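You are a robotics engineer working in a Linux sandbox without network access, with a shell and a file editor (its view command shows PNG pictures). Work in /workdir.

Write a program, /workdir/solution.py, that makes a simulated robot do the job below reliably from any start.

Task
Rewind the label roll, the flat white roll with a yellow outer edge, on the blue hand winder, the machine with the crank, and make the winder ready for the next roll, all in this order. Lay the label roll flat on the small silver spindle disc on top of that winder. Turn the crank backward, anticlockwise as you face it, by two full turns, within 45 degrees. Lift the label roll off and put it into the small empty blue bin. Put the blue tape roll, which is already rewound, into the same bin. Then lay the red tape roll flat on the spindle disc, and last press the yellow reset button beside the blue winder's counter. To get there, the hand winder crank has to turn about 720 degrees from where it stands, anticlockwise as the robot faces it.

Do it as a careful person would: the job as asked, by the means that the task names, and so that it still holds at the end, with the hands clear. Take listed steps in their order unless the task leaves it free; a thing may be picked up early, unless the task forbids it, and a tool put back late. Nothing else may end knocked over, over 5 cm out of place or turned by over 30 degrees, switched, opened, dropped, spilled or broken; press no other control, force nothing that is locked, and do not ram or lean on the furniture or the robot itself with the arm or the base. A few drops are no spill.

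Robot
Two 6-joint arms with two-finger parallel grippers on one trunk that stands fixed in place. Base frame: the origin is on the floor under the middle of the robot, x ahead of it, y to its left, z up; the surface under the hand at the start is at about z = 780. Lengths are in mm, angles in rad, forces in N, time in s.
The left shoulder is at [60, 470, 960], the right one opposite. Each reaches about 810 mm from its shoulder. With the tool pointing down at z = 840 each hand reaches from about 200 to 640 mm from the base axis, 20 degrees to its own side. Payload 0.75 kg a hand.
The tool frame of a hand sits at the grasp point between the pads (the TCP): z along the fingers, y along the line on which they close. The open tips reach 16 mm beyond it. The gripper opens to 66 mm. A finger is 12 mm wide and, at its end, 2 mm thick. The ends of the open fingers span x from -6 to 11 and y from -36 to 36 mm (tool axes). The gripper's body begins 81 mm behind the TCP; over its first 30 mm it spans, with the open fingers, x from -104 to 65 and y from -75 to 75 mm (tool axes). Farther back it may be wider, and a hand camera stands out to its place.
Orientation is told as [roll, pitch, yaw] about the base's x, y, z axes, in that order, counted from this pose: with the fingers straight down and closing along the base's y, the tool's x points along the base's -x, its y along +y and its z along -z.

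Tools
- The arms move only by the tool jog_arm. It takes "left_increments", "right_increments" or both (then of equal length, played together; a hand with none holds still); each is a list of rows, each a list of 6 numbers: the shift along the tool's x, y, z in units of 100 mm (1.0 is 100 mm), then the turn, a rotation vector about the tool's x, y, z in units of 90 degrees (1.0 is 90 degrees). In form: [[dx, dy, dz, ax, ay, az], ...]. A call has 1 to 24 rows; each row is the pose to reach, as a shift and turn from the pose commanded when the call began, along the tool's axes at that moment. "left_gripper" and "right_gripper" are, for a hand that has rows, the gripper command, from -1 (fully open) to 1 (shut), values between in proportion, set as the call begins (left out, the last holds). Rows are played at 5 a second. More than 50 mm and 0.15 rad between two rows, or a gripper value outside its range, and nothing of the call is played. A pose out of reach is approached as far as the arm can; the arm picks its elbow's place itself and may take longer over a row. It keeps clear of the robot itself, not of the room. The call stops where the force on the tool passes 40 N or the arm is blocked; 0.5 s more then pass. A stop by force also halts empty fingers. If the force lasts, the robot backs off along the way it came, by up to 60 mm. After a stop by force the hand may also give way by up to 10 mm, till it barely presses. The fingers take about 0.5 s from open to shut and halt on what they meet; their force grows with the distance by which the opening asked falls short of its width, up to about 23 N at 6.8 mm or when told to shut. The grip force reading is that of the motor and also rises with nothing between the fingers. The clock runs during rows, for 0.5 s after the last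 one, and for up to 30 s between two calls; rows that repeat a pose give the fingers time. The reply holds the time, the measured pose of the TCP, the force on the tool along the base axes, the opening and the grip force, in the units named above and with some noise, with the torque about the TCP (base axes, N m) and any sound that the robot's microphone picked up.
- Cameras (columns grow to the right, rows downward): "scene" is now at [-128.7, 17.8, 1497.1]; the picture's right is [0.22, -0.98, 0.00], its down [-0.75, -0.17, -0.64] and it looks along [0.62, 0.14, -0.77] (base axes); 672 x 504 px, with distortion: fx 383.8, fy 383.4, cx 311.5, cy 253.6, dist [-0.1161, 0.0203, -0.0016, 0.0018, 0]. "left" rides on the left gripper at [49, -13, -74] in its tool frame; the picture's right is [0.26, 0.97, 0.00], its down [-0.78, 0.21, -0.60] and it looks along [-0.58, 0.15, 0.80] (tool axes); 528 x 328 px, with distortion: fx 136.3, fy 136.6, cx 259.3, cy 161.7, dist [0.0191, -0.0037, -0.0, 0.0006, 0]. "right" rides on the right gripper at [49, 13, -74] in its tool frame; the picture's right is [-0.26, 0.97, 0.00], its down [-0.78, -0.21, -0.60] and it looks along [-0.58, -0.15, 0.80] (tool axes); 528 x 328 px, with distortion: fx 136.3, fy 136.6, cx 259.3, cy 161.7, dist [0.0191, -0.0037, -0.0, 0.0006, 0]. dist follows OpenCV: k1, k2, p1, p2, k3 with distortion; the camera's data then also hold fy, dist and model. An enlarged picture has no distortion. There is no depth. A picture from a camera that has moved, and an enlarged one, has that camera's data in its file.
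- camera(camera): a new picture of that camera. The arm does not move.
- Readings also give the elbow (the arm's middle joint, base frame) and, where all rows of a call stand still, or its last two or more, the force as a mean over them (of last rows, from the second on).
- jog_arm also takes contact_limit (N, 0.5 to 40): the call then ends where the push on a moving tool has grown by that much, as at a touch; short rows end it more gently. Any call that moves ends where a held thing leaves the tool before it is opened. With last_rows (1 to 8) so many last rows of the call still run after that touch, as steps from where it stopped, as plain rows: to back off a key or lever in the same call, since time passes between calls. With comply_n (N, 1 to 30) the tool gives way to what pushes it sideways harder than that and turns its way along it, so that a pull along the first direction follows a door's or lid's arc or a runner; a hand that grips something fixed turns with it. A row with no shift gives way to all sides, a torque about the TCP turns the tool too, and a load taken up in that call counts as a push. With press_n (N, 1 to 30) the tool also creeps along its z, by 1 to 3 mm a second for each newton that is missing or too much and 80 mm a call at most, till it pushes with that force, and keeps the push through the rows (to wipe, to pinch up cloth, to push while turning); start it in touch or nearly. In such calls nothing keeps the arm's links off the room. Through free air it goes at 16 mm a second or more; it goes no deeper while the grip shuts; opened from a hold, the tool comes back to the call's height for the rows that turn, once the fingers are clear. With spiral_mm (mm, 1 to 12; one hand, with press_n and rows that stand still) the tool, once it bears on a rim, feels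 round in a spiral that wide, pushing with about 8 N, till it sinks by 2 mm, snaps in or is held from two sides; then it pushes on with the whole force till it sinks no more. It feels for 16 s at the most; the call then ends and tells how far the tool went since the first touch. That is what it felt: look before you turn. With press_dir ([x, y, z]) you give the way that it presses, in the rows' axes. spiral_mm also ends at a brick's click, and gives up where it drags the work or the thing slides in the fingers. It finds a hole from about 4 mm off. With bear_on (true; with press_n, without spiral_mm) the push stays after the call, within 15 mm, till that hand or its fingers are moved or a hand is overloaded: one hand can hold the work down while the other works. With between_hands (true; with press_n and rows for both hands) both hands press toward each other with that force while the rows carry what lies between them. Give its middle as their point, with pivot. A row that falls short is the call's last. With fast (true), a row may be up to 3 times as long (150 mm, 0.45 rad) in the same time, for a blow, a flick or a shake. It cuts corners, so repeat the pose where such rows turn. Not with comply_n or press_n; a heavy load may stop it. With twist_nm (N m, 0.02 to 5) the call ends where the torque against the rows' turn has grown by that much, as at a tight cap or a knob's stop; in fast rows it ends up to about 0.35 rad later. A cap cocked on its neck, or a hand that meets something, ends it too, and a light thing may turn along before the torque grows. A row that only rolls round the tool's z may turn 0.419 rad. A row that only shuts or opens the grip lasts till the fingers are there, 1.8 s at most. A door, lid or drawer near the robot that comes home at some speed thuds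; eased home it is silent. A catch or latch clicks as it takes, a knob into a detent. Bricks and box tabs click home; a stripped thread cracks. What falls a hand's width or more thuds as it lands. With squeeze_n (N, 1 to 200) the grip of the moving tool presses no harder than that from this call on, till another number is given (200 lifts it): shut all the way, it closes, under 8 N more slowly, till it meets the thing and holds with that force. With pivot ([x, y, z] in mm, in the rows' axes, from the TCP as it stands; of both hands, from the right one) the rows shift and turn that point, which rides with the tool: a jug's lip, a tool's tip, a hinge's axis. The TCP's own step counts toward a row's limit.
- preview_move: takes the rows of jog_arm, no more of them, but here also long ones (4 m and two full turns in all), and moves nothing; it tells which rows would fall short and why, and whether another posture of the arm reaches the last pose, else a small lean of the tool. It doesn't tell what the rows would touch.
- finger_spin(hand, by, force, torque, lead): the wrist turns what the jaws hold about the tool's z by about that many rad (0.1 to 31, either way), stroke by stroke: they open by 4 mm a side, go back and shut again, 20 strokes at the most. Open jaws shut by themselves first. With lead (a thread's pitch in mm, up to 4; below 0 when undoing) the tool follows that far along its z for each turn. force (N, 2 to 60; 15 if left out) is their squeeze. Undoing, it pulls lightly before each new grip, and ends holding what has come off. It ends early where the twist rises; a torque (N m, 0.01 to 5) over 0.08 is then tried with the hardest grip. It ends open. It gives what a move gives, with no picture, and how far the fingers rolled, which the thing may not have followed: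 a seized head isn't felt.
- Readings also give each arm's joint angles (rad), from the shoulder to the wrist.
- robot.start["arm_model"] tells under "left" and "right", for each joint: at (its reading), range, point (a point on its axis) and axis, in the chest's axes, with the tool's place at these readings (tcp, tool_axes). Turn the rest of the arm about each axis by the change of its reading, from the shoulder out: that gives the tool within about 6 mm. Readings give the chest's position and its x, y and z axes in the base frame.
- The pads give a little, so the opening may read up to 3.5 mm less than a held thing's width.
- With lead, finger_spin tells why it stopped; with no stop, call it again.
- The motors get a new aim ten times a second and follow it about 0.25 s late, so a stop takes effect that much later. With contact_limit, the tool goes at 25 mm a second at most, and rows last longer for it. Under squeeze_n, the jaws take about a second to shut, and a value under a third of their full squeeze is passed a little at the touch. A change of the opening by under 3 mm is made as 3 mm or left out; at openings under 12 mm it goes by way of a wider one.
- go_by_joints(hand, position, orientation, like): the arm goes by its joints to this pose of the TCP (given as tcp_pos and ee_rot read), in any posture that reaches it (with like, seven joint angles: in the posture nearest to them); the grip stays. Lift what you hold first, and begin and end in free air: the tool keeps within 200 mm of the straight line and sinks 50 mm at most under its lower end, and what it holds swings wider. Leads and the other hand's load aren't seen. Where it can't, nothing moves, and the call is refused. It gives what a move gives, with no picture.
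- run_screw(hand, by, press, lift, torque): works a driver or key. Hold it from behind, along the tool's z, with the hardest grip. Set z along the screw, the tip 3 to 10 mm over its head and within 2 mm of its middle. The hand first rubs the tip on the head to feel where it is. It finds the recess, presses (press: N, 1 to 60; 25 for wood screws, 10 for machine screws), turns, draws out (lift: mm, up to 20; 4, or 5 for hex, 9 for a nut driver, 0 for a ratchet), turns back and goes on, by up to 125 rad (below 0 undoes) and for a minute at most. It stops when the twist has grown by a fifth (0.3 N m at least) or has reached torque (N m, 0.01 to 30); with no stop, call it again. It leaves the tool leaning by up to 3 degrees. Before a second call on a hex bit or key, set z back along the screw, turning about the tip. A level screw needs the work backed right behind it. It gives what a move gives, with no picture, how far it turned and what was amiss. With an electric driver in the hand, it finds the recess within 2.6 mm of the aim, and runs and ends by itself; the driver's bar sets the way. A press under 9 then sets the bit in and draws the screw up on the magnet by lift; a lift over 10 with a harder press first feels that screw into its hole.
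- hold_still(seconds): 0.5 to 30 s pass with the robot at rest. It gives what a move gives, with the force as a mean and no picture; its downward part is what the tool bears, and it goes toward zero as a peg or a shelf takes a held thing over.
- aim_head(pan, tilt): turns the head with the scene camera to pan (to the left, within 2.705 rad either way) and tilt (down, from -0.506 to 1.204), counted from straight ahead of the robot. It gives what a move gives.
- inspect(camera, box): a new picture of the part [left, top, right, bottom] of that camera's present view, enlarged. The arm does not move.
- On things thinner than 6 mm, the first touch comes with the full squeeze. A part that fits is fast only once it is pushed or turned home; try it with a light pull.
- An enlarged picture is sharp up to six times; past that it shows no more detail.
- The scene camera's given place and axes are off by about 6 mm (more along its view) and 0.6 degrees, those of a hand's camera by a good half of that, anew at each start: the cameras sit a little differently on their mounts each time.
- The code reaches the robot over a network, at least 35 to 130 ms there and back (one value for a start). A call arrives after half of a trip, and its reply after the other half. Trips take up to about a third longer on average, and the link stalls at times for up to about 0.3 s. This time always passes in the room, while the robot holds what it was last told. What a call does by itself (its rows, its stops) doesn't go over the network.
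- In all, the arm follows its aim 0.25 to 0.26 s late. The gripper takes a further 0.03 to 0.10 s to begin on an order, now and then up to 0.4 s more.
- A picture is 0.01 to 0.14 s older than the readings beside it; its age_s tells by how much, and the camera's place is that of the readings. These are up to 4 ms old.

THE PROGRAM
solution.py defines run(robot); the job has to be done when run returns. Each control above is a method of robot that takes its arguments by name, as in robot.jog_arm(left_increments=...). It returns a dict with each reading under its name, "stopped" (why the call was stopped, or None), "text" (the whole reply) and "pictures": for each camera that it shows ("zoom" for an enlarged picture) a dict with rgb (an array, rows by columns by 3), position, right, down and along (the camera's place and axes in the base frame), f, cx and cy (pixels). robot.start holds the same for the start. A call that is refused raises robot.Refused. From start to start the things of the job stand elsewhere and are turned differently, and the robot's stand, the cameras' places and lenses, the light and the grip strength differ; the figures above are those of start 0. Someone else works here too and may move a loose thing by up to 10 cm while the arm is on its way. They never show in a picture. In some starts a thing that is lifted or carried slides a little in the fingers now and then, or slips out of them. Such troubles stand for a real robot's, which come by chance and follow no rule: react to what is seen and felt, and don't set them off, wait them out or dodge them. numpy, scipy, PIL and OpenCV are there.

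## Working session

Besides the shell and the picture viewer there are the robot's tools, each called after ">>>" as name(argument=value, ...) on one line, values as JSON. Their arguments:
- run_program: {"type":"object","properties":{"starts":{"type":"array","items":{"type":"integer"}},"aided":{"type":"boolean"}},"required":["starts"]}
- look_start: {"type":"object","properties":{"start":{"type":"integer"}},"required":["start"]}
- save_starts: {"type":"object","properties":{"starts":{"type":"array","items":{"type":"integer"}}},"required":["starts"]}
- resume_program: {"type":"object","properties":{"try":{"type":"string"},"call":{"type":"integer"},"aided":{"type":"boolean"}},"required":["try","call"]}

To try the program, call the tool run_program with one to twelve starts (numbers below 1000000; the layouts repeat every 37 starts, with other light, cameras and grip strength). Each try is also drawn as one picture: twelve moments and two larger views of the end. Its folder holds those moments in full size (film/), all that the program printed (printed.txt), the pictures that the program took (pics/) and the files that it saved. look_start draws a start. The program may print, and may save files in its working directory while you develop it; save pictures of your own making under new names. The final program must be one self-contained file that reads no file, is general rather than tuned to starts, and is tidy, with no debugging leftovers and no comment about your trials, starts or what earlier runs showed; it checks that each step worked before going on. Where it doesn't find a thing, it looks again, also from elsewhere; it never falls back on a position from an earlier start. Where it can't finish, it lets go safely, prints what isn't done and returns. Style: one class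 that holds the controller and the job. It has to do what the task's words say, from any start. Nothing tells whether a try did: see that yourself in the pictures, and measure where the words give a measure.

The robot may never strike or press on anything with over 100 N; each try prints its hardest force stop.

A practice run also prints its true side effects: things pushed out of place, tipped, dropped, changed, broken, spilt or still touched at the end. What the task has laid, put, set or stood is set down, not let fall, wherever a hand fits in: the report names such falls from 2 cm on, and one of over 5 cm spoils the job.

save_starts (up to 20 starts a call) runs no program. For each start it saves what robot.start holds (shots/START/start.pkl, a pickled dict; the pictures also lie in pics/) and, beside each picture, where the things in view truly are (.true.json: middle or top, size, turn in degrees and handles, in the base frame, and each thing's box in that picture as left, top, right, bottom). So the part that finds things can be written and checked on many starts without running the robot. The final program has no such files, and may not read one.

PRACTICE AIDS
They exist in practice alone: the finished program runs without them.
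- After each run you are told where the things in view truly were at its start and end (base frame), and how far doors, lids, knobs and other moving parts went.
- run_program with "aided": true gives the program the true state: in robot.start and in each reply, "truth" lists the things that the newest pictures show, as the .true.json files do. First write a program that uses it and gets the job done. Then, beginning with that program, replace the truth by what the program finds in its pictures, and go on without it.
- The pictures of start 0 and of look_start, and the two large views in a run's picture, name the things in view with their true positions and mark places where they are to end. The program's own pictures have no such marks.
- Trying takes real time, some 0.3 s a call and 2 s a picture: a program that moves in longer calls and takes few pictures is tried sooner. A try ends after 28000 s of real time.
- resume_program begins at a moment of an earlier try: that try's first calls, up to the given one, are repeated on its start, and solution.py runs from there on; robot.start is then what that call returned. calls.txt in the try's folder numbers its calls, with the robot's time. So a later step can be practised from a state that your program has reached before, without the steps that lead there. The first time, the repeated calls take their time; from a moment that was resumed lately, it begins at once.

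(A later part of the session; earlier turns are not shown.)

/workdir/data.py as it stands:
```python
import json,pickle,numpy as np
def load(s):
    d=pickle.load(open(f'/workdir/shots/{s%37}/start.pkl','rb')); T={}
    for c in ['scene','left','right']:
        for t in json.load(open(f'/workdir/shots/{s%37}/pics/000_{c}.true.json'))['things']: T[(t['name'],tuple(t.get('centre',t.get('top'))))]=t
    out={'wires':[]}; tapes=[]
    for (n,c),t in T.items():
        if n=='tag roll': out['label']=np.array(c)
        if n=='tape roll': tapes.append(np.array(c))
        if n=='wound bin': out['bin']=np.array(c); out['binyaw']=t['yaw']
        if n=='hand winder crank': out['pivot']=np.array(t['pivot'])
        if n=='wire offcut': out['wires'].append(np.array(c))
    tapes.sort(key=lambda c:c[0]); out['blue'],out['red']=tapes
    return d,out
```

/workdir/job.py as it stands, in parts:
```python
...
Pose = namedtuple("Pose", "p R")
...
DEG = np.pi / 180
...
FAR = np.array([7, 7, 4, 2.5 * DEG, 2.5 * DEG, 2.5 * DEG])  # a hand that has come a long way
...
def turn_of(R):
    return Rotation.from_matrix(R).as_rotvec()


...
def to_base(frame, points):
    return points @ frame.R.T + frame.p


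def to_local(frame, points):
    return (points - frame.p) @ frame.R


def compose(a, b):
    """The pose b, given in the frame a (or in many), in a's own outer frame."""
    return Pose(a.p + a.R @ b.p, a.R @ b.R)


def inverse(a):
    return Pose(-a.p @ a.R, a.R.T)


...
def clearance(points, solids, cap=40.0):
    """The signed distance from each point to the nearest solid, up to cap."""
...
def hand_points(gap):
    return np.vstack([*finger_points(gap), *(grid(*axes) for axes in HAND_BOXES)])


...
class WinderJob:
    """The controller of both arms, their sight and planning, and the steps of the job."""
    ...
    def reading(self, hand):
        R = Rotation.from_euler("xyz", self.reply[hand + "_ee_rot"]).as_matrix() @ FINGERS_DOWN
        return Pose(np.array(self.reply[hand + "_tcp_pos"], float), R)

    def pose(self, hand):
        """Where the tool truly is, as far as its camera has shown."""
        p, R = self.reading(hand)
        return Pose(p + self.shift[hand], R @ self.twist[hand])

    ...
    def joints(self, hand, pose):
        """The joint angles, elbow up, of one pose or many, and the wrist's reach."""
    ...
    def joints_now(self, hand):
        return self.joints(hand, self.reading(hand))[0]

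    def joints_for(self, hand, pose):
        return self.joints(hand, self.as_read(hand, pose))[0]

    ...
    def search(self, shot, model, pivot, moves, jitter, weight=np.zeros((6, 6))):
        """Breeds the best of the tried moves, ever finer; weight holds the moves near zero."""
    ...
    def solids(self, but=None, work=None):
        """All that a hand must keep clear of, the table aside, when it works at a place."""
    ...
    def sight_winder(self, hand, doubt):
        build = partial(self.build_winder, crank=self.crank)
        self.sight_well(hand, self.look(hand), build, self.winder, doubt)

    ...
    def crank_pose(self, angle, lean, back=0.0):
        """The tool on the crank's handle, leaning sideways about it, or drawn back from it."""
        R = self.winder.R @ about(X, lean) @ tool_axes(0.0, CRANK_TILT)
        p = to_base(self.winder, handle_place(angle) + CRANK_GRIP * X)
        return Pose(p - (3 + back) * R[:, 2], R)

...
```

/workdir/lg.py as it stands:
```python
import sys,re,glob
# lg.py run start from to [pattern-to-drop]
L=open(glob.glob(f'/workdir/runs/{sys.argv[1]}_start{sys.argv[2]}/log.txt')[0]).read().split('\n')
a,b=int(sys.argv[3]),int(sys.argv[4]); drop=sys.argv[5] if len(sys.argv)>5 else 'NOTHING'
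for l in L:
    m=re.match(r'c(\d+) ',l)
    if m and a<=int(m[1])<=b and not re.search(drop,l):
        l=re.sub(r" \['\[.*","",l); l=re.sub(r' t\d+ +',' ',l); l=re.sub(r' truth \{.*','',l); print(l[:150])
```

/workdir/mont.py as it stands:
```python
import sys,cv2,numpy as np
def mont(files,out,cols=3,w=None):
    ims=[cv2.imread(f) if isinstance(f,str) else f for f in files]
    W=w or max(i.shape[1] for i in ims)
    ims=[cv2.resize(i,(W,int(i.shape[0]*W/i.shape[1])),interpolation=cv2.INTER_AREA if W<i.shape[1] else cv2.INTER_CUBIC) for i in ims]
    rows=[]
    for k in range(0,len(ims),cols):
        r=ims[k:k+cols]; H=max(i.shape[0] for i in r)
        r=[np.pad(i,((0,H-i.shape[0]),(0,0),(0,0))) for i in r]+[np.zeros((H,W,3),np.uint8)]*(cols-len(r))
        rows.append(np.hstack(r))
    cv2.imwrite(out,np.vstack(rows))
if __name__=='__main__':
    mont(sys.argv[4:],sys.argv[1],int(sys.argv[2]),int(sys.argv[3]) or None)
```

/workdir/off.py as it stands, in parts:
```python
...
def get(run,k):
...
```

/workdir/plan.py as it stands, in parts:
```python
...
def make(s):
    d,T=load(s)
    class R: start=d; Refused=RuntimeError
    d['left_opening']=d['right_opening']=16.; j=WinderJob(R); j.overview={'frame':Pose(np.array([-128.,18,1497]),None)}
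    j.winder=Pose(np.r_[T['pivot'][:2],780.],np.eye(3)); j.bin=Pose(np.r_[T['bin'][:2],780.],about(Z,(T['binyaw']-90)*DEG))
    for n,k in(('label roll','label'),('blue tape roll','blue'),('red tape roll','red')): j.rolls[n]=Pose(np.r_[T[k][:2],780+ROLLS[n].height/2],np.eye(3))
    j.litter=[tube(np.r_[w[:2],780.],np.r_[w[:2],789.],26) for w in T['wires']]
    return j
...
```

View /workdir/v/a.png

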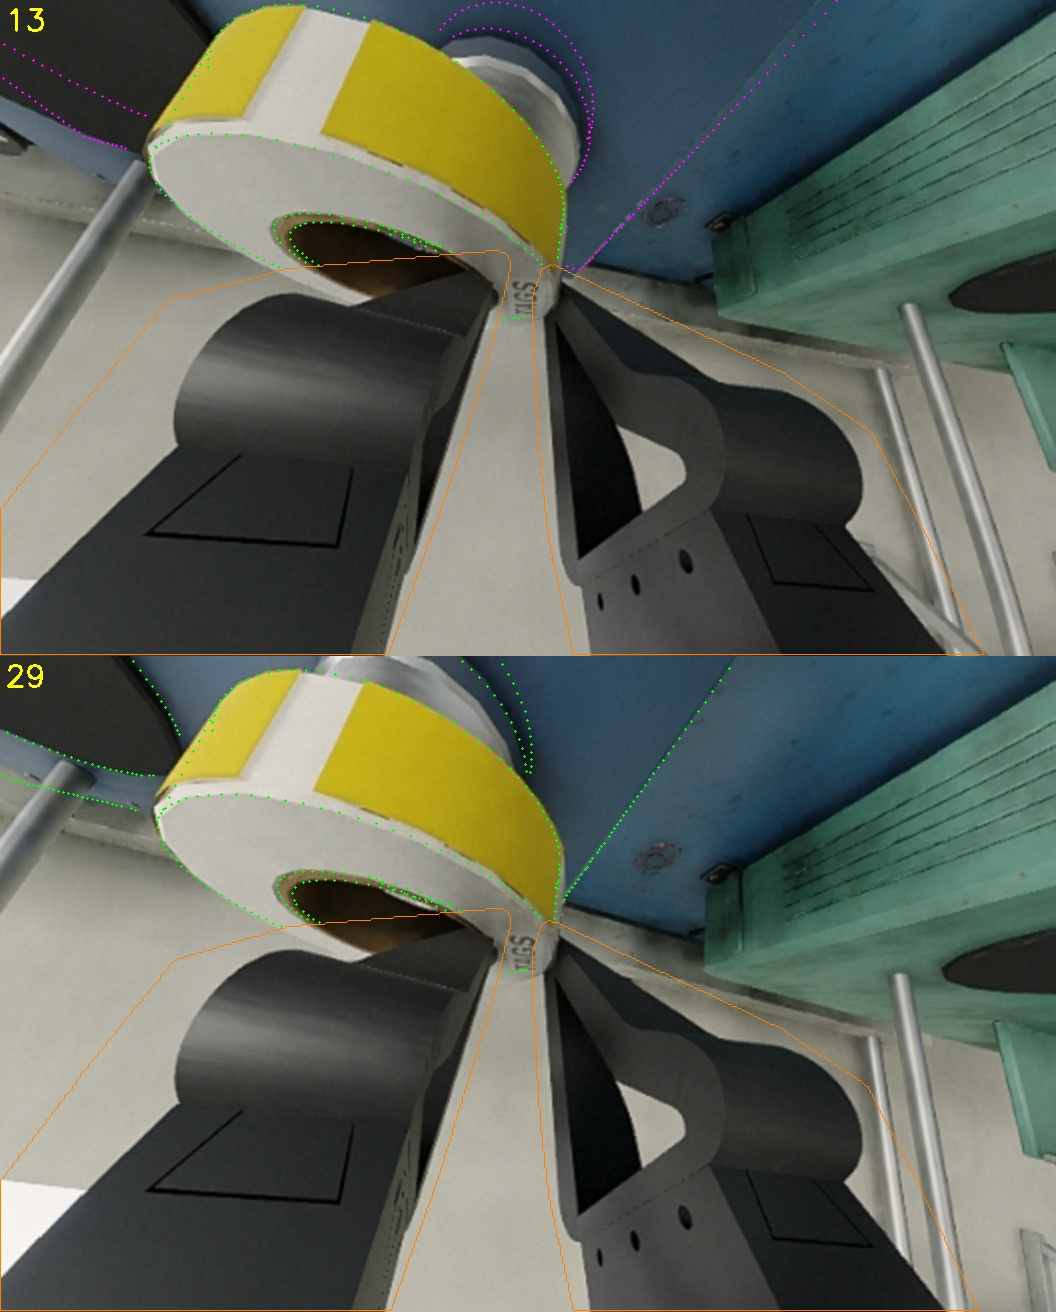

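```bash
cd /workdir && cat > t20.py <<'E'
from off import *
import re,sys
j,sh,tr=get('014_start22',36); print(j.reply['left_joint angles'], j.joints_now('left'), j.joints('left',j.aim['left'])[0])
A=[];B=[]
for d in sorted(glob.glob('runs/01[34]_*')):
    k=None; sighted=None; learnt=None; errs=[]; sc=[]
    for l in open(d+'/log.txt'):
        v=lambda pat:np.array([float(x) for x in re.search(pat+r' \[(.*?)\]',l)[1].split()])
        if ' corr l' in l: last=v('shift')
        if 'sight_crank' in l and 'EXC' not in l:
            k=k or int(re.search(r'#(\d+)',l)[1]); sc.append(max(float(x) for x in re.findall(r'0\.\d\d',l.split('[')[-1])))
            if learnt is not None: A.append(last-sighted); B.append(last-learnt)
            sighted=last
        if 'withdraw' in l or ' wind ' in l: learnt=None
        if ' stroke #' in l: learnt=v('shift')
        if ' sweep ' in l: errs.append(np.linalg.norm(v('err')))
    j,sh,tr=get(d[5:]+'' if 0 else '/workdir/'+d,k)
    q4=[j.joints_for('left',j.crank_pose(a*DEG,-45*DEG))[4] for a in(135,225,315,45)]; q4b=[j.joints_for('left',j.crank_pose(a*DEG,45*DEG))[4] for a in(45,135,225,315)]
    print(d[5:],'w',j.winder.p[:2].round(),'sh',j.shoulder['left'].round(),'q4',np.round(q4,2),np.round(q4b,1),f'err med {np.median(errs):.1f} max {max(errs):.0f} score min {min(sc):.2f}')
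print(np.sqrt(np.mean(np.square(A),0)),np.sqrt(np.mean(np.square(B),0)),np.abs(A).max(0),np.abs(B).max(0))
E
python3 t20.py
```

```text
[0.499, 0.286, 0.0, 2.152, -2.485, -0.089, 3.016] [-0.5   0.28  2.15 -0.64  0.09  0.11] [-0.9   0.7   1.54  0.95  1.26 -1.11]
013_start10 w [585. 394.] sh [ 60. 470. 960.] q4 [0.89 0.77 0.81 0.96] [1.  0.9 1.1 1.2] err med 5.1 max 13 score min 0.66
013_start11 w [584. 339.] sh [ 60. 470. 960.] q4 [0.76 0.64 0.65 0.8 ] [1.1 1.  1.2 1.3] err med 5.1 max 9 score min 0.73
013_start12 w [576. 345.] sh [ 60. 470. 960.] q4 [0.72 0.59 0.6  0.76] [1.1 1.1 1.2 1.3] err med 3.5 max 6 score min 0.70
013_start13 w [576. 296.] sh [ 60. 470. 960.] q4 [0.63 0.5  0.55 0.69] [1.3 1.2 1.4 1.5] err med 8.1 max 14 score min 0.68
013_start15 w [571. 399.] sh [ 60. 470. 960.] q4 [0.83 0.71 0.74 0.89] [1.  0.9 1.1 1.2] err med 3.1 max 8 score min 0.77
013_start17 w [577. 389.] sh [ 60. 470. 960.] q4 [0.84 0.71 0.76 0.91] [1.1 1.  1.1 1.2] err med 3.2 max 7 score min 0.73
013_start18 w [568. 300.] sh [ 60. 470. 960.] q4 [0.68 0.56 0.53 0.69] [1.2 1.1 1.3 1.4] err med 2.1 max 6 score min 0.73
013_start19 w [575. 404.] sh [ 60. 470. 960.] q4 [0.86 0.74 0.77 0.93] [1.  1.  1.1 1.2] err med 4.2 max 8 score min 0.71
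013_start5 w [578. 294.] sh [ 60. 470. 960.] q4 [0.69 0.57 0.59 0.74] [1.3 1.2 1.3 1.4] err med 4.2 max 12 score min 0.55
013_start6 w [577. 342.] sh [ 60. 470. 960.] q4 [0.83 0.71 0.74 0.89] [1.1 1.  1.2 1.3] err med 5.7 max 8 score min 0.49
013_start7 w [584. 290.] sh [ 60. 470. 960.] q4 [0.64 0.51 0.52 0.67] [1.3 1.2 1.3 1.4] err med 4.2 max 9 score min 0.74
013_start8 w [576. 304.] sh [ 60. 470. 960.] q4 [0.66 0.54 0.54 0.69] [1.2 1.1 1.3 1.4] err med 3.0 max 6 score min 0.73
014_start20 w [575. 341.] sh [ 60. 470. 960.] q4 [0.76 0.63 0.63 0.79] [1.1 1.  1.2 1.3] err med 3.3 max 9 score min 0.60
014_start21 w [583. 399.] sh [ 60. 470. 960.] q4 [0.78 0.65 0.69 0.85] [1.1 1.  1.1 1.2] err med 7.6 max 11 score min 0.52
014_start22 w [564. 295.] sh [ 60. 470. 960.] q4 [0.64 0.51 0.46 0.62] [1.2 1.1 1.3 1.4] err med 2.4 max 15 score min 0.52
014_start23 w [588. 347.] sh [ 60. 470. 960.] q4 [0.75 0.62 0.64 0.8 ] [1.1 1.  1.2 1.3] err med 1.8 max 5 score min 0.73
014_start28 w [582. 342.] sh [ 60. 470. 960.] q4 [0.85 0.73 0.75 0.9 ] [1.1 1.  1.1 1.3] err med 7.3 max 12 score min 0.46
014_start32 w [572. 337.] sh [ 60. 470. 960.] q4 [0.68 0.56 0.57 0.73] [1.2 1.1 1.2 1.3] err med 6.4 max 11 score min 0.46
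014_start33 w [569. 286.] sh [ 60. 470. 960.] q4 [0.66 0.53 0.51 0.66] [1.2 1.1 1.3 1.4] err med 4.2 max 9 score min 0.74
014_start35 w [569. 300.] sh [ 60. 470. 960.] q4 [0.63 0.5  0.5  0.66] [1.3 1.2 1.3 1.4] err med 4.4 max 9 score min 0.59
014_start42 w [582. 294.] sh [ 60. 470. 960.] q4 [0.7  0.57 0.6  0.74] [1.3 1.2 1.3 1.4] err med 4.4 max 12 score min 0.56
014_start44 w [583. 293.] sh [ 60. 470. 960.] q4 [0.64 0.51 0.52 0.67] [1.3 1.2 1.3 1.4] err med 4.4 max 9 score min 0.61Traceback (most recent call last):
  File "/workdir/t20.py", line 15, in <module>
    if ' stroke #' in l: learnt=v('shift')
                                ~^^^^^^^^^
  File "/workdir/t20.py", line 8, in <lambda>
    v=lambda pat:np.array([float(x) for x in re.search(pat+r' \[(.*?)\]',l)[1].split()])
                                             ~~~~~~~~~~~~~~~~~~~~~~~~~~~~~~^^^
TypeError: 'NoneType' object is not subscriptable
```

```bash
cd /workdir && sed -n 100,124p runs/014_start22/calls.txt | cut -c1-200; python3 - <<'E'
from off import *
for k in(33,34,35,36):
    j,sh,tr=get('014_start22',k); print(k,j.reply['left_joint angles'],j.joints_now('left'),'crank',j.crank/DEG,'trim',j.trim['left']*1000,j.shift['left'],turn_of(j.twist['left'])/DEG)
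j.shift['left']=np.array([-4.2,12.2,3.7])
for a,l in((135,45),(165,15),(195,-15),(210,-30),(225,-45)): print(j.joints_for('left',j.crank_pose(a*DEG,l*DEG)),j.joints_for('left',j.crank_pose(a*DEG,l*DEG,35)))
E
```

```text
100 179.8 s jog_arm
101 181.7 s jog_arm
102 185.1 s jog_arm
103 187.5 s jog_arm
104 188.3 s jog_arm
105 189.3 s jog_arm
106 190.7 s jog_arm
107 196.1 s jog_arm
108 197.4 s jog_arm
109 197.4 s camera
110 200.9 s jog_arm
111 201.9 s jog_arm
112 203.7 s jog_arm
113 205.7 s jog_arm
114 211.3 s jog_arm
115 212.7 s jog_arm
116 213.4 s jog_arm
117 214.4 s jog_arm
118 215.8 s jog_arm
119 220.0 s jog_arm
120 220.8 s jog_arm
121 220.9 s camera
122 223.7 s jog_arm
123 224.5 s jog_arm
124 225.4 s jog_arm
33 [0.689, 0.291, 0.0, 1.665, -0.695, 1.073, 0.878] [-0.69  0.29  1.67  0.7   1.07 -0.88] crank 0.0 trim [0. 0. 0. 0. 0. 0.] [-15.59  18.24  -4.78] [-0.72  3.31 -0.32]
34 [0.747, 0.431, 0.0, 1.663, -0.944, 1.285, 0.908] [-0.75  0.43  1.66  0.94  1.28 -0.91] crank 45.0 trim [0. 0. 0. 0. 0. 0.] [-12.45  17.85  -5.3 ] [-0.88  3.18 -0.42]
35 [0.738, 0.555, 0.0, 1.808, -1.063, 1.145, 1.162] [-0.74  0.55  1.81  1.06  1.14 -1.16] crank 132.5 trim [0. 0. 0. 0. 0. 0.] [-0.96  1.69  2.24] [-0.92  4.01 -0.04]
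36 [0.499, 0.286, 0.0, 2.152, -2.485, -0.089, 3.016] [-0.5   0.28  2.15 -0.64  0.09  0.11] crank 225.0 trim [0. 0. 0. 0. 0. 0.] [ 9.48 18.03 13.25] [-2.38  5.41 -1.35]
[-0.68  0.6   1.82  1.13  1.04 -1.18] [-0.75  0.55  1.81  1.06  1.1  -1.15]
[-0.57  0.46  1.96  1.01  0.55 -1.3 ] [-0.61  0.37  1.99  0.92  0.61 -1.23]
[-0.43  0.41  2.08 -0.88  0.02  0.41] [-0.43  0.29  2.14 -0.21  0.07 -0.26]
[-0.36  0.43  2.12 -2.15  0.29  1.59] [-0.33  0.31  2.2  -1.97  0.29  1.43]
[-0.3   0.48  2.15 -2.2   0.58  1.57] [-0.24  0.37  2.24 -2.11  0.59  1.51]
```

```bash
cd /workdir && cat > t21.py <<'E'
import plan,job,sys
from off import *
j=plan.make(22); j.litter=[]; j.rolls={}; j.bin=None
for w in((579,290),(579,390),(629,290)):
  j.winder=Pose(np.r_[w,780.],np.eye(3))
  for tilt in(20,27) if w==(579,290) else (22,):
    job.CRANK_TILT=tilt*DEG; print(w,tilt,'lean cols -15..90')
    for a in range(0,360,45):
        j.crank=a*DEG; so=j.solids(); so=[s for i,s in enumerate(so) if i!=6]; o=f'{a:3d}'
        for l in range(-15,91,15):
            P=j.crank_pose(a*DEG,l*DEG); q,r=j.joints('left',P); pts=to_base(P,hand_points(46)); 
            far=hand_points(46)[:,2]<-30
            c=np.minimum(clearance(pts,so),pts[:,2]-780)
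            o+=f' |{q[4]:4.2f} {q[3]:4.1f} {c[far].min():3.0f}'
        print(o,f'r{r:.0f} q5 {q[5]:.1f}')
E
python3 t21.py
```

```text
(579, 290) 20 lean cols -15..90
  0 |0.70 -0.2  40 |0.85  0.2  40 |1.05  0.5  40 |1.25  0.7  40 |1.45  0.8  40 |1.63  1.0  29 |1.79  1.1   6 |1.93  1.3   6 r528 q5 -0.6
 45 |0.65 -0.3  40 |0.76  0.2  40 |0.94  0.5  40 |1.14  0.7  40 |1.34  0.9  40 |1.53  1.0  14 |1.70  1.2   6 |1.85  1.3   6 r503 q5 -0.7
 90 |0.55 -0.3  40 |0.64  0.2  40 |0.82  0.5  40 |1.03  0.7  25 |1.25  0.9   6 |1.45  1.0   6 |1.64  1.2   6 |1.81  1.3   6 r498 q5 -0.8
135 |0.43 -0.4  10 |0.54  0.2  13 |0.76  0.6   6 |0.99  0.8   6 |1.23  0.9   6 |1.44  1.0   6 |1.64  1.1  -8 |1.83  1.3 -29 r517 q5 -0.9
180 |0.39 -0.3   6 |0.55  0.3   6 |0.79  0.6   6 |1.04  0.7   6 |1.28  0.9   6 |1.51  1.0   1 |1.71  1.1 -24 |1.89  1.3 -45 r547 q5 -0.8
225 |0.44 -0.2   6 |0.64  0.3  13 |0.89  0.5   6 |1.15  0.7   6 |1.39  0.8   6 |1.61  1.0   6 |1.81  1.1  -8 |1.97  1.3 -29 r570 q5 -0.6
270 |0.56 -0.1  40 |0.76  0.3  40 |1.01  0.5  40 |1.26  0.7  25 |1.49  0.8   6 |1.69  0.9   6 |1.87  1.1   6 |2.01  1.3   3 r574 q5 -0.6
315 |0.66 -0.1  40 |0.85  0.2  40 |1.07  0.5  40 |1.30  0.6  40 |1.51  0.8  40 |1.70  1.0  14 |1.86  1.1   6 |1.99  1.3   6 r557 q5 -0.6
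(579, 290) 27 lean cols -15..90
  0 |0.52 -0.1  40 |0.70  0.3  40 |0.91  0.6  40 |1.13  0.8  40 |1.34  0.9  40 |1.52  1.1  38 |1.68  1.2  21 |1.83  1.4  21 r505 q5 -0.7
 45 |0.47 -0.2  40 |0.60  0.3  40 |0.81  0.6  40 |1.03  0.8  40 |1.23  1.0  40 |1.43  1.1  26 |1.60  1.2  21 |1.76  1.4  21 r479 q5 -0.8
 90 |0.36 -0.4  40 |0.47  0.3  40 |0.69  0.7  40 |0.92  0.9  37 |1.15  1.0  22 |1.36  1.1  21 |1.55  1.3  21 |1.73  1.4  10 r475 q5 -0.9
135 |0.24 -0.4  25 |0.39  0.5  28 |0.64  0.8  23 |0.89  0.9  21 |1.13  1.0  21 |1.35  1.1  14 |1.56  1.2  -9 |1.74  1.4 -29 r495 q5 -0.9
180 |0.20 -0.3  21 |0.41  0.6  21 |0.68  0.8  21 |0.94  0.9  21 |1.19  1.0  13 |1.41  1.1  -2 |1.62  1.2 -25 |1.79  1.3 -45 r525 q5 -0.8
225 |0.26 -0.0  23 |0.51  0.5  28 |0.78  0.7  23 |1.05  0.8  21 |1.29  0.9  21 |1.51  1.0  14 |1.70  1.2  -9 |1.86  1.3 -29 r548 q5 -0.7
270 |0.39  0.0  40 |0.63  0.4  40 |0.89  0.6  40 |1.14  0.8  37 |1.37  0.9  22 |1.58  1.0  21 |1.75  1.2  21 |1.90  1.3  10 r552 q5 -0.6
315 |0.49 -0.0  40 |0.71  0.4  40 |0.95  0.6  40 |1.18  0.8  40 |1.39  0.9  40 |1.58  1.0  26 |1.75  1.2  21 |1.88  1.3  21 r535 q5 -0.6
(579, 390) 22 lean cols -15..90
  0 |0.68 -0.3  40 |0.72  0.1  40 |0.85  0.5  40 |1.03  0.7  40 |1.22  0.9  40 |1.40  1.1  31 |1.57  1.2  10 |1.74  1.4  10 r456 q5 -0.8
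 45 |0.66 -0.4  40 |0.65  0.1  40 |0.76  0.5  40 |0.93  0.8  40 |1.12  1.0  40 |1.31  1.2  17 |1.50  1.3  10 |1.68  1.4  10 r436 q5 -0.9
 90 |0.57 -0.5  40 |0.53  0.1  40 |0.63  0.5  40 |0.82  0.9  28 |1.03  1.1  11 |1.24  1.2  10 |1.45  1.3  10 |1.65  1.5  10 r435 q5 -1.0
135 |0.45 -0.6  14 |0.42  0.1  17 |0.56  0.7  11 |0.78  0.9  10 |1.01  1.1  10 |1.24  1.2  10 |1.45  1.3  -8 |1.66  1.4 -29 r453 q5 -1.0
180 |0.38 -0.6  10 |0.39  0.2  10 |0.58  0.7  10 |0.82  0.9  10 |1.06  1.0  10 |1.29  1.1   0 |1.51  1.2 -24 |1.71  1.4 -45 r479 q5 -1.0
225 |0.39 -0.5  11 |0.47  0.3  17 |0.68  0.6  11 |0.92  0.8  10 |1.15  1.0  10 |1.37  1.1  10 |1.58  1.2  -8 |1.77  1.3 -29 r497 q5 -0.9
270 |0.49 -0.3  40 |0.60  0.2  40 |0.80  0.6  40 |1.02  0.8  28 |1.24  0.9  11 |1.44  1.0  10 |1.63  1.2  10 |1.80  1.3   7 r498 q5 -0.8
315 |0.61 -0.3  40 |0.70  0.2  40 |0.87  0.5  40 |1.07  0.7  40 |1.27  0.9  40 |1.46  1.1  17 |1.63  1.2  10 |1.79  1.3  10 r482 q5 -0.8
(629, 290) 22 lean cols -15..90
  0 |0.73 -0.2  40 |0.87  0.2  40 |1.06  0.5  40 |1.26  0.7  40 |1.44  0.9  40 |1.61  1.0  31 |1.75  1.2  10 |1.87  1.4  10 r558 q5 -0.5
 45 |0.68 -0.2  40 |0.79  0.2  40 |0.95  0.5  40 |1.14  0.7  40 |1.33  0.9  40 |1.51  1.1  17 |1.67  1.2  10 |1.80  1.4  10 r534 q5 -0.6
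 90 |0.58 -0.3  40 |0.67  0.2  40 |0.84  0.5  40 |1.04  0.7  28 |1.24  0.9  11 |1.44  1.1  10 |1.61  1.2  10 |1.77  1.4  10 r530 q5 -0.7
135 |0.48 -0.3  14 |0.58  0.2  17 |0.78  0.6  11 |1.00  0.8  10 |1.23  0.9  10 |1.43  1.1  10 |1.62  1.2  -8 |1.79  1.4 -29 r548 q5 -0.7
180 |0.44 -0.3  10 |0.59  0.3  10 |0.82  0.6  10 |1.06  0.7  10 |1.29  0.9  10 |1.51  1.0   0 |1.70  1.2 -24 |1.85  1.4 -45 r576 q5 -0.6
225 |0.49 -0.2  11 |0.68  0.3  17 |0.92  0.5  11 |1.17  0.7  10 |1.40  0.9  10 |1.62  1.0  10 |1.80  1.2  -8 |1.93  1.4 -29 r598 q5 -0.4
270 |0.60 -0.1  40 |0.80  0.3  40 |1.04  0.5  40 |1.27  0.7  28 |1.50  0.8  11 |1.70  1.0  10 |1.86  1.2  10 |1.96  1.5   7 r602 q5 -0.3
315 |0.69 -0.1  40 |0.88  0.2  40 |1.09  0.5  40 |1.31  0.7  40 |1.51  0.8  40 |1.69  1.0  17 |1.83  1.2  10 |1.93  1.4  10 r585 q5 -0.4
```

```bash
cd /workdir && sed -i "s/if ' stroke #' in l: learnt/if ' stroke #' in l and 'EXC' not in l: learnt/; s/^    print(d\[5:\],'w'/    0 and print(d[5:],'w'/" t20.py && python3 t20.py | tail -1; for s in 21 28 32; do echo == $s; grep -n "sight_crank\|stroke\|sweep\|corr" runs/014_start$s/log.txt | grep -B13 -m1 "sight_crank.*EXC" | cut -c1-150| cut -d: -f2-; done
```

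```text
[3.43 2.34 3.22] [5.09 4.41 4.83] [15.5  9.9 16.7] [14.8 12.7 19. ]
== 21
c86 t133   stroke #20 shift [14.1 18.4 9.8] F [-7 2 4]
c91 t142   corr l [-2.7 -5.9 -8.3] [0.5 2.7 0.0] shift [11.4 12.6 1.5] tw [2.5 5.1 -1.5]
c91 t142   sight_crank #21 237 truth -216.8 [0.49 0.46 0.53 0.47 0.50 0.49 0.53]
c95 t149   sweep [237 263] err [-1.8 1.2 -3.7] F [11 -9 -11]
c96 t151   sweep [263 289] err [-4.9 -3.7 -4.9] F [8 -9 -8]
c97 t154   sweep [289 315] err [-4.9 -7.5 -1.9] F [0 -6 2]
c98 t155   stroke #21 shift [22.9 16.4 -2.1] F [2 -0 -1]
c102 t162   corr l [-5.2 1.6 -6.6] [0.2 -1.1 1.7] shift [17.7 18.0 -8.7] tw [1.3 5.5 -3.1]
c102 t162   sight_crank #22 305 truth -302.9 [0.56 0.60 0.52 0.57 0.56 0.57 0.59]
c105 t168   sweep [305 338] err [-3.0 0.6 -7.5] F [14 -9 -9]
c106 t172   sweep [338 372] err [-6.3 -8.1 -3.8] F [-6 -5 5]
c107 t174   sweep [372 405] err [-3.2 -8.3 3.5] F [-18 -9 10]
c108 t174   stroke #22 shift [30.0 18.7 5.7] F [-7 1 7]
c112 t182   sight_crank #23 EXC Retry('the crank is not where it should be') ['[0.40 0.68]', '[0.37 0.13]', '[0.41 0.58]', '[0.34 0.06]', '[0.38 0
== 28
c77 t116   stroke #19 shift [-8.2 0.2 3.6] F [-5 -2 5]
c81 t123   corr l [5.3 -9.0 -2.1] [-0.8 0.4 -1.2] shift [-3.0 -8.7 1.5] tw [-2.4 -4.9 -0.2]
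c81 t123   sight_crank #20 150 truth -142.9 [0.47 0.44 0.63 0.58 0.64 0.63 0.63]
c84 t130   sweep [150 175] err [3.8 -0.7 1.3] F [24 -10 -11]
c85 t132   sweep [175 200] err [5.8 1.0 3.4] F [30 -9 -12]
c86 t135   sweep [200 225] err [5.9 2.9 1.0] F [20 -6 -2]
c87 t136   stroke #20 shift [-18.5 -11.6 -5.1] F [9 -4 -1]
c91 t143   corr l [5.4 1.3 4.9] [-0.6 -0.3 -1.2] shift [-13.1 -10.3 -0.3] tw [-1.6 -6.0 0.1]
c91 t143   sight_crank #21 218 truth -220.0 [0.43 0.54 0.48 0.53 0.52 0.53 0.55]
c94 t151   sweep [218 250] err [2.1 -6.8 -4.3] F [31 -18 -14]
c95 t153   sweep [250 282] err [6.7 0.8 5.4] F [35 -10 -8]
c96 t155   sweep [282 315] err [5.9 2.2 6.3] F [11 -2 8]
c97 t156   stroke #21 shift [-27.6 -0.4 0.3] F [8 1 5]
c101 t163   sight_crank #22 EXC Retry('the crank is not where it should be') ['[0.34 0.55]', '[0.32 0.65]', '[0.37 0.91]', '[0.33 0.75]', '[0.37 0
== 32
c64 t94   stroke #18 shift [-7.9 5.2 0.2] F [-8 -1 2]
c68 t100   corr l [-4.7 -0.3 -7.2] [0.1 1.7 0.6] shift [-12.6 4.9 -7.0] tw [2.4 2.5 -1.6]
c68 t100   sight_crank #19 40 truth -41.7 [0.68 0.65 0.57 0.74 0.60 0.71 0.72]
c71 t106   sweep [40 72] err [-3.5 2.7 -4.5] F [8 -4 -0]
c72 t108   sweep [72 103] err [-5.8 -0.2 -7.1] F [-5 -0 3]
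c73 t111   sweep [103 135] err [-4.5 -1.2 -4.6] F [-18 1 7]
c74 t112   stroke #19 shift [1.2 0.7 -5.4] F [-15 -0 5]
c78 t119   corr l [-5.8 4.8 -0.5] [0.3 -0.8 1.9] shift [-4.6 5.5 -5.9] tw [1.2 3.3 -3.1]
c78 t119   sight_crank #20 128 truth -127.9 [0.32 0.45 0.37 0.39 0.44 0.45 0.46]
c81 t126   sweep [128 160] err [-3.9 1.7 -5.6] F [11 -7 -6]
c82 t130   sweep [160 192] err [-6.3 -3.6 -4.6] F [-6 -1 6]
c83 t133   sweep [192 225] err [-4.7 -4.9 -2.3] F [1 -4 6]
c84 t134   stroke #20 shift [10.4 8.2 8.3] F [1 -3 4]
c89 t143   sight_crank #21 EXC Retry('the crank is not where it should be') ['[0.30 0.56]', '[0.35 0.88]', '[0.33 0.75]', '[0.36 0.90]', '[0.36 0.
```

```bash
cd /workdir && grep -n "EXC\|REPLY" runs/014_start32/log.txt | grep -v "bring\|wind #\|put #\|pick #" | cut -c1-130; python3 lg.py 014 32 262 345 'find_|corr|sight_well|destinations|EXC'
```

```text
102:c89 t143   sight_crank #21 EXC Retry('the crank is not where it should be') ['[0.30 0.56]', '[0.35 0.88]', '[0.33 0.75]', '[0.
150:c131 t222   sight_crank #28 EXC Retry('the crank is not where it should be') ['[0.36 0.49]', '[0.30 0.49]', '[0.39 0.46]', '[0
304:c251 t402   REPLY jog_arm [] stopped in row 2 (left hand): the force on the tool passed its limit at 40 N (th
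308:c252 t404   REPLY jog_arm [] stopped in row 3 (left hand): the force on the tool passed its limit at 40 N (th
339:c277 t444    REPLY jog_arm [] stopped in row 3 (left hand): the force on the tool passed its limit at 40 N (th
345:c279 t446   REPLY jog_arm [] stopped in row 2 (left hand): the force on the tool passed its limit at 40 N (th
492:c398 t616   REPLY jog_arm ['heard: click'] 
495:c400 t617   REPLY jog_arm [] stopped in row 1 (left hand): the force on the tool passed its limit at 40 N (th
c264 move l [379 -121 888] err [0.9 1.0 -3.5] 0.6d n 4 F [5 -5 -7]
c265 load #51 [0.63 0.91] d [-4.2 -0.1 -3.8] [3.2 -1.4 -0.3] grip [-1.9 32.9 19.1] gap 13.6
c265 still_there #51 [0.34]
c266 load #52 [0.65 0.91] d [0.0 0.1 0.1] [-0.1 0.3 -0.0] grip [-2.0 32.8 19.0] gap 13.6
c269 move l [379 -126 891] err [0.4 -0.2 0.8] 0.3d n 3 F [20 -26 -2]
c270 move l [379 -126 885] err [-0.5 0.9 -1.9] 0.3d n 1 F [7 -8 4]
c271 move l [379 -126 879] err [1.5 0.5 2.5] 0.5d n 1 F [-10 14 2]
c272 move l [379 -126 873] err [2.1 -1.1 5.2] 0.9d n 1 F [6 -7 4]
c273 move l [379 -126 867] err [-1.0 0.1 -4.2] 0.3d n 1 F [8 -10 3]
c274 move l [379 -126 861] err [1.1 1.3 0.5] 0.2d n 1 F [-11 13 2]
c275 move l [379 -126 855] err [0.5 0.0 0.8] 0.1d n 1 F [5 -4 4]
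c276 push #52 got 35.2 of 36
c277 REPLY jog_arm [] stopped in row 3 (left hand): the force on the tool passed its limit at 40 N (th
c277 withdraw 
c278 move l [372 -120 893] err [3.0 0.6 0.4] 0.4d n 1 F [24 -31 -4]
c278 bring blue tape roll bin
c279 REPLY jog_arm [] stopped in row 2 (left hand): the force on the tool passed its limit at 40 N (th
c279 withdraw 
c279 bring blue tape roll bin
c281 travel l [431 453 889] err [0.3 -3.2 2.9] tilt 36 q [0.01 -0.00 2.38 -0.70 0.20 0.77] r278 trim [-0 4 -5 40 3 -40]
c282 put 
c283 load #54 [0.85 0.91] d [-1.6 -0.7 -4.9] [0.2 0.7 0.0] grip [-0.8 33.6 23.8] gap 13.6
c283 vantage #54 [-30 30 0]
c285 travel l [353 -85 903] err [3.1 1.8 3.6] tilt 37 q [-0.96 0.76 1.06 -0.46 0.88 0.83] r550 trim [1 10 -6 21 6 -24]
c286 load #55 [0.74 0.87] d [2.3 1.3 3.7] [1.1 -0.2 0.0] grip [-3.1 32.7 19.4] gap 13.6
c287 move l [382 -113 899] err [4.4 1.0 0.2] 1.5d n 1 F [-22 29 -3]
c290 move l [382 -113 888] err [-0.5 1.2 -1.7] 0.6d n 3 F [-6 8 -7]
c291 load #56 [0.65 0.85] d [-0.6 -0.5 0.1] [-0.2 -0.0 -0.0] grip [-2.5 33.1 19.5] gap 13.6
c291 still_there #56 [0.60]
c292 move l [382 -114 888] err [0.5 -0.0 -1.9] 0.3d n 1 F [22 -30 -3]
c293 move l [382 -114 882] err [1.3 -0.1 -0.0] 0.3d n 1 F [-18 25 -1]
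c294 move l [382 -114 876] err [2.0 -1.1 4.7] 0.6d n 1 F [-5 7 3]
c295 move l [382 -114 870] err [1.5 -1.6 6.5] 0.5d n 1 F [6 -8 6]
c296 move l [382 -114 864] err [1.5 -2.2 4.1] 0.2d n 1 F [-0 1 4]
c297 move l [382 -114 858] err [1.9 -2.7 6.7] 0.7d n 1 F [18 -26 -2]
c298 move l [382 -114 852] err [2.9 -2.1 5.3] 0.7d n 1 F [2 -3 4]
c299 push #56 got 30.7 of 36
c300 move l [364 -115 852] err [-0.8 -2.9 -1.7] 0.4d n 1 F [22 -30 -5]
c301 move l [364 -115 848] err [0.2 -2.6 1.1] 0.4d n 1 F [19 -28 -4]
c302 move l [364 -115 844] err [1.1 -2.5 5.5] 0.5d n 1 F [8 -11 -4]
c303 move l [364 -115 840] err [1.7 -2.5 4.3] 0.8d n 1 F [2 -2 4]
c304 move l [364 -115 836] err [1.6 -2.1 3.6] 0.5d n 1 F [-1 -0 5]
c305 move l [364 -115 832] err [1.6 -1.6 1.5] 0.3d n 1 F [-4 6 4]
c306 move l [364 -115 828] err [1.9 -2.4 5.9] 0.5d n 1 F [2 -3 4]
c307 move l [364 -115 824] err [1.7 -2.1 3.5] 0.6d n 1 F [-7 8 4]
c308 move l [364 -115 820] err [2.9 -0.3 3.5] 0.2d n 1 F [-13 18 6]
c309 move l [364 -115 816] err [4.0 -0.6 5.8] 0.4d n 1 F [-4 10 7]
c310 move l [364 -115 812] err [4.0 -0.3 6.9] 0.4d n 1 F [-9 19 7]
c311 move l [364 -115 808] err [4.4 -0.8 10.1] 0.5d n 1 F [-10 21 10]
c312 push #56 got 33.9 of 70
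c313 gap l 28 -> 27.6
c314 move l [369 -118 839] err [0.7 -2.9 -1.1] 0.2d n 1 F [-3 5 -8]
c315 move l [369 -121 873] err [0.4 -0.4 0.0] 0.1d n 1 F [-3 4 -8]
c315 bring blue tape roll bin
c316 travel l [320 500 1000] err [-4.7 -3.4 -3.4] tilt 15 q [0.11 -0.44 2.27 -0.03 1.07 0.07] r308 trim [-3 5 3 11 13 -9]
c318 bring red tape roll disc
c318 pick red tape roll
c319 gap r 36 -> 36.0
c320 travel r [576 -104 864] err [-1.9 -0.4 -0.6] tilt 30 q [0.59 0.77 1.13 0.08 0.73 -0.15] r541 trim [-2 3 -7 4 4 -4]
c325 move r [576 -104 831] err [0.3 1.2 -0.2] 0.4d n 4 F [20 14 -6]
c326 move r [576 -104 831] err [0.4 -1.5 0.3] 0.3d n 1 F [19 13 -6]
c328 move r [576 -104 831] err [-0.1 0.3 0.1] 0.2d n 1 F [21 14 -5]
c331 move r [576 -104 804] err [0.1 0.5 1.4] 0.3d n 3 F [-4 -3 3]
c332 gap r 0 -> 13.2
c333 move r [576 -104 854] err [-1.6 -0.2 -5.0] 0.7d n 1 F [-0 -0 -9]
c333 put 
c334 load #60 [0.83 1.00] d [3.1 -1.2 -0.0] [-0.2 1.9 -0.0] grip [-3.6 30.9 14.3] gap 13.0
c335 travel r [328 130 854] err [-1.4 0.5 0.8] tilt 32 q [1.17 0.86 1.02 -0.15 0.68 0.21] r556 trim [-3 -5 3 8 -4 -7]
c336 load #61 [0.78 0.99] d [2.1 -0.1 -1.9] [0.7 -4.5 -0.0] grip [-4.4 31.2 16.3] gap 12.4
c337 move r [328 129 841] err [1.1 -0.6 -0.6] 0.3d n 1 F [-11 -23 0]
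c341 move r [328 129 824] err [0.6 -1.4 -2.9] 0.6d n 4 F [2 6 -8]
c342 move r [328 129 820] err [0.1 1.7 2.4] 0.5d n 1 F [10 22 -6]
c343 move r [328 129 816] err [0.0 1.3 3.5] 0.7d n 1 F [-2 -7 2]
c344 move r [328 129 812] err [0.6 1.1 7.4] 0.8d n 1 F [-7 -17 3]
c345 push #61 got 4.6 of 50
```

```bash
cd /workdir && grep -n "EXC\|REPLY" runs/014_start55/log.txt | grep -v "bring\|wind #\|pick #" | cut -c1-130;  grep -B14 -A3 "too short" runs/014_start55/log.txt | grep -v find_ | cut -c1-150 | head -24; grep -B3 "REPLY.*force" runs/014_start55/log.txt | cut -c1-150; echo; grep -B6 -A1 "not where it was" runs/014_start35/log.txt | cut -c1-170 | head -12
```

```text
195:c173 t298    put #32 EXC Retry('the left arm is too short for this way') ['[0.72 1.00]', '[0.72 1.00]', '[0.66 0.95]', '[0.71 
199:c174 t298   REPLY jog_arm [] stopped in row 3 (left hand): the force on the tool passed its limit at 40 N (th
203:c175 t299   REPLY jog_arm [] stopped in row 3 (left hand): the force on the tool passed its limit at 40 N (th
451:c376 t566   REPLY jog_arm ['heard: click'] 
c162 t276    corr l [0.5 0.1 -0.4] [0.3 0.3 0.0] shift [8.0 6.7 0.3] tw [0.2 1.1 1.5]
c163 t277    move l [697 335 1002] err [0.8 -0.3 1.2] 0.4d n 1 F [30 -8 4]
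c166 t281    move l [697 335 971] err [-0.6 0.3 -1.2] 0.3d n 3 F [6 -2 5]
c167 t282    gap l 0 -> 15.7
c168 t284    move l [697 335 1021] err [-1.8 0.8 -7.2] 0.7d n 1 F [-2 0 -10]
c168 t284   put 
c169 t284    load #31 [0.78 0.86] d [1.1 -2.2 1.0] [-1.7 -0.2 -0.0] grip [-1.0 38.1 14.1] gap 15.7
c169 t284    vantage #31 [-90 0 0]
c171 t294    travel l [282 -118 905] err [0.1 -3.3 4.5] tilt 28 q [-1.18 0.75 1.00 -0.21 0.92 0.48] r557 trim [1 -10 4 -3 -4 3]
c172 t294    load #32 [0.73 0.86] d [0.5 2.9 -0.2] [0.3 -1.1 0.1] grip [-1.2 35.3 14.2] gap 15.7
c172 t294    corr l [-3.8 7.6 -0.8] [-1.9 -0.3 0.6] shift [4.2 14.3 -0.4] tw [-0.3 -0.8 1.1]
c172 t294    sight_well #32 [0.67 0.72 0.72 0.66 0.71 0.39 0.37]
c173 t298    move l [362 -105 906] err [-0.5 1.7 1.4] 0.6d n 1 F [-19 31 -4]
c173 t298    put #32 EXC Retry('the left arm is too short for this way') ['[0.72 1.00]', '[0.72 1.00]', '[0.66 0.95]', '[0.71 1.00]', '[0.39 0.23]', '
c173 t298   bring #32 EXC Retry('the left arm is too short for this way') ['[0.72 1.00]', '[0.72 1.00]', '[0.66 0.95]', '[0.71 1.00]', '[0.39 0.23]', 
c173 t298  withdraw 
c173 t298  bring label roll bin
c174 t298   REPLY jog_arm [] stopped in row 3 (left hand): the force on the tool passed its limit at 40 N (th
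c173 t298   bring #32 EXC Retry('the left arm is too short for this way') ['[0.72 1.00]', '[0.72 1.00]', '[0.66 0.95]', '[0.71 1.00]', '[0.39 0.23]', 
c173 t298  withdraw 
c173 t298  bring label roll bin
c174 t298   REPLY jog_arm [] stopped in row 3 (left hand): the force on the tool passed its limit at 40 N (th
c174 t299   bring #32 EXC Retry('stopped in row 3 (left hand): the force on the tool passed its limit at 40 N (the readings are from after the stop); 
c174 t299  withdraw 
c174 t299  bring label roll bin
c175 t299   REPLY jog_arm [] stopped in row 3 (left hand): the force on the tool passed its limit at 40 N (th

c24 t39    travel l [395 56 867] err [-0.9 0.5 0.6] tilt 38 q [-0.72 0.53 1.63 -0.80 0.66 1.45] r458 trim [1 3 -3 -4 3 3]
c25 t39    find_roll #10 label roll [353 57 790][-1 2 -90] 0.90 ['[0.90 0.50]', '[0.90 0.49]', '[0.27 0.23]']
c25 t39    corr l [3.4 -0.0 4.2] [-0.7 -2.2 -0.0] shift [-8.5 9.1 4.8] tw [-0.6 -0.7 -0.5]
c26 t41    move l [395 56 838] err [2.0 -0.0 0.2] 0.3d n 1 F [-12 9 3]
c28 t42    move l [395 56 838] err [-0.9 -0.2 -1.0] 0.4d n 2 F [-3 0 -10]
c29 t42    find_roll #11 label roll [362 97 774][1 1 -0] 0.36 ['[0.36 0.96]', '[0.18 0.08]', '[0.09 0.08]']
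c29 t42    pick #11 EXC Retry('the label roll is not where it was') ['[0.09 0.08]', '[0.36 0.96]', '[0.18 0.08]']
c29 t42   bring #11 EXC Retry('the label roll is not where it was') ['[0.09 0.08]', '[0.36 0.96]', '[0.18 0.08]']
c29 t42  withdraw 
```

```bash
cd /workdir && cat > t22.py <<'E'
from off import *
# friction torque seen in the force reading, per start: radial force * lever
for d in sorted(glob.glob('runs/01[234]_*')):
    T=[];Fm=(0,0);R=0
    for f in sorted(glob.glob(d+'/raw/*.pkl')):
        raw,st,tr=pickle.load(open(f,'rb')); j=WinderJob.__new__(WinderJob); j.__dict__.update(st)
        if raw['cam']!='left': continue
        q,r=j.joints('left',j.reading('left')); F=np.linalg.norm(j.reply['left_ft_force']); R=max(R,r)
        if r>530: T.append(F*np.sqrt(303**2-(r/2)**2)/1000); Fm=max(Fm,(round(F),round(r)))
    print(d[5:],f'{max(T or [0]):.1f}',Fm,round(R),end=' | ')
E
python3 t22.py; python3 -c "
from data import load
print([(s,load(s)[1]['pivot'][:2].tolist()) for s in range(37) if load(s)[1]['pivot'][0]>600])"
```

```text
012_start16 3.4 (32, 586) 604 | 012_start24 3.1 (29, 575) 605 | 012_start25 3.3 (33, 574) 604 | 012_start26 3.4 (32, 588) 588 | 012_start27 3.9 (35, 597) 597 | 012_start29 3.7 (36, 584) 604 | 012_start30 3.4 (29, 602) 604 | 012_start31 3.8 (28, 569) 569 | 012_start34 3.2 (29, 602) 605 | 012_start36 3.3 (33, 589) 589 | 012_start4 3.9 (34, 593) 604 | 012_start9 3.5 (36, 590) 605 | 013_start10 3.7 (28, 575) 575 | 013_start11 3.1 (26, 564) 581 | 013_start12 3.4 (27, 557) 558 | 013_start13 3.5 (29, 557) 582 | 013_start15 3.2 (30, 601) 601 | 013_start17 4.0 (31, 581) 593 | 013_start18 3.7 (38, 583) 583 | 013_start19 3.5 (28, 551) 564 | 013_start5 3.2 (28, 574) 593 | 013_start6 3.5 (28, 570) 583 | 013_start7 3.9 (33, 566) 574 | 013_start8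 3.4 (33, 579) 579 | 014_start20 3.6 (29, 558) 572 | 014_start21 3.4 (29, 582) 582 | 014_start22 3.7 (28, 577) 577 | 014_start23 3.6 (29, 580) 593 | 014_start28 3.4 (28, 575) 576 | 014_start32 3.8 (38, 597) 601 | 014_start33 3.9 (31, 581) 581 | 014_start35 3.6 (32, 599) 599 | 014_start42 3.5 (32, 598) 598 | 014_start44 3.7 (30, 571) 572 | 014_start47 3.3 (28, 576) 576 | 014_start55 3.8 (33, 576) 576 | [(9, [629.0, 290.0]), (16, [629.0, 390.0])]
```

```bash
cd /workdir && cat > t23.py <<'E'
"""benchmark of the first winder sighting with a held roll"""
from off import *
import re,sys,job
from multiprocessing import Pool
cases=[]
for d in sorted(glob.glob('/workdir/runs/01[3-9]_*')):
    L=open(d+'/log.txt').read().split('\n')
    for i,l in enumerate(L):
        if 'vantage #' in l and 'travel l' in L[i+1] and float(re.search(r'\[\S+ \S+ (\S+)\]',L[i+1])[1])>990:
            cases.append((d,int(re.search(r'#(\d+)',L[i+2])[1]),re.search(r'\[.*\]',l)[0]))
def one(c):
    d,k,v=c; j,sh,tr=get(d,k)
    if not j.load: return None
    sc=[]; o=j.sight
    def sg(*a,**kw): r=o(*a,**kw); sc.append(r[1]); return r
    j.sight=sg; ok=1
    try: j.sight_winder('left',FAR)
    except Retry: ok=0
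    bel=compose(j.pose('left'),inverse(j.load.grip)).p
    R=[t for t in tr if 'roll' in t['name'] and 'centre' in t]; 
    R=min(R,key=lambda t:np.linalg.norm(t['centre']-bel))
    hub=np.array([min((579,629),key=lambda x:abs(x-j.winder.p[0])),min((290,340,390),key=lambda y:abs(y-j.winder.p[1])),780])
    return d[-11:],k,v,ok,to_local(j.winder,bel)-(R['centre']-hub),max(sc)
if __name__=='__main__':
    exec(sys.argv[1] if len(sys.argv)>1 else '')
    with Pool(2) as p: res=[r for r in p.map(one,cases) if r]
    for r in res:
        if not r[3] or np.abs(r[4]).max()>6 or r[5]<.5: print(*r[:4],r[4].round(),f'{r[5]:.2f}')
    E=np.array([r[4] for r in res if r[3]]); print(len(res),'fail',len(res)-len(E),'mean',E.mean(0),'rms',np.sqrt((E**2).mean(0)),'score',np.percentile([r[5] for r in res],[0,10,50]))
    import collections; print(collections.Counter(r[2] for r in res))
E
time OMP_NUM_THREADS=1 python3 t23.py
```

```text
014_start22 13 [0 -30 0] 0 [ 7. -4. 10.] 0.31
014_start22 16 [0 -30 0] 0 [ 8. -5.  9.] 0.31
014_start22 19 [0 -30 0] 0 [ 8. -4. 10.] 0.30
014_start22 22 [0 -30 0] 0 [ 8. -5.  8.] 0.28
014_start22 25 [0 -30 0] 0 [ 8. -5.  7.] 0.40
014_start22 28 [0 -30 0] 1 [ 5. -6.  1.] 0.48
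014_start32 13 [0 -30 0] 1 [ 6. -5. -1.] 0.63
52 fail 5 mean [ 1.73 -0.55  0.46] rms [2.52 1.54 1.2 ] score [0.28 0.49 0.71]
Counter({'[0 -30 0]': 25, '[0 0 0]': 18, '[0 -60 0]': 8, '[-30 -90 0]': 1})
real	0m28.494s
user	0m47.875s
sys	0m5.712s
```

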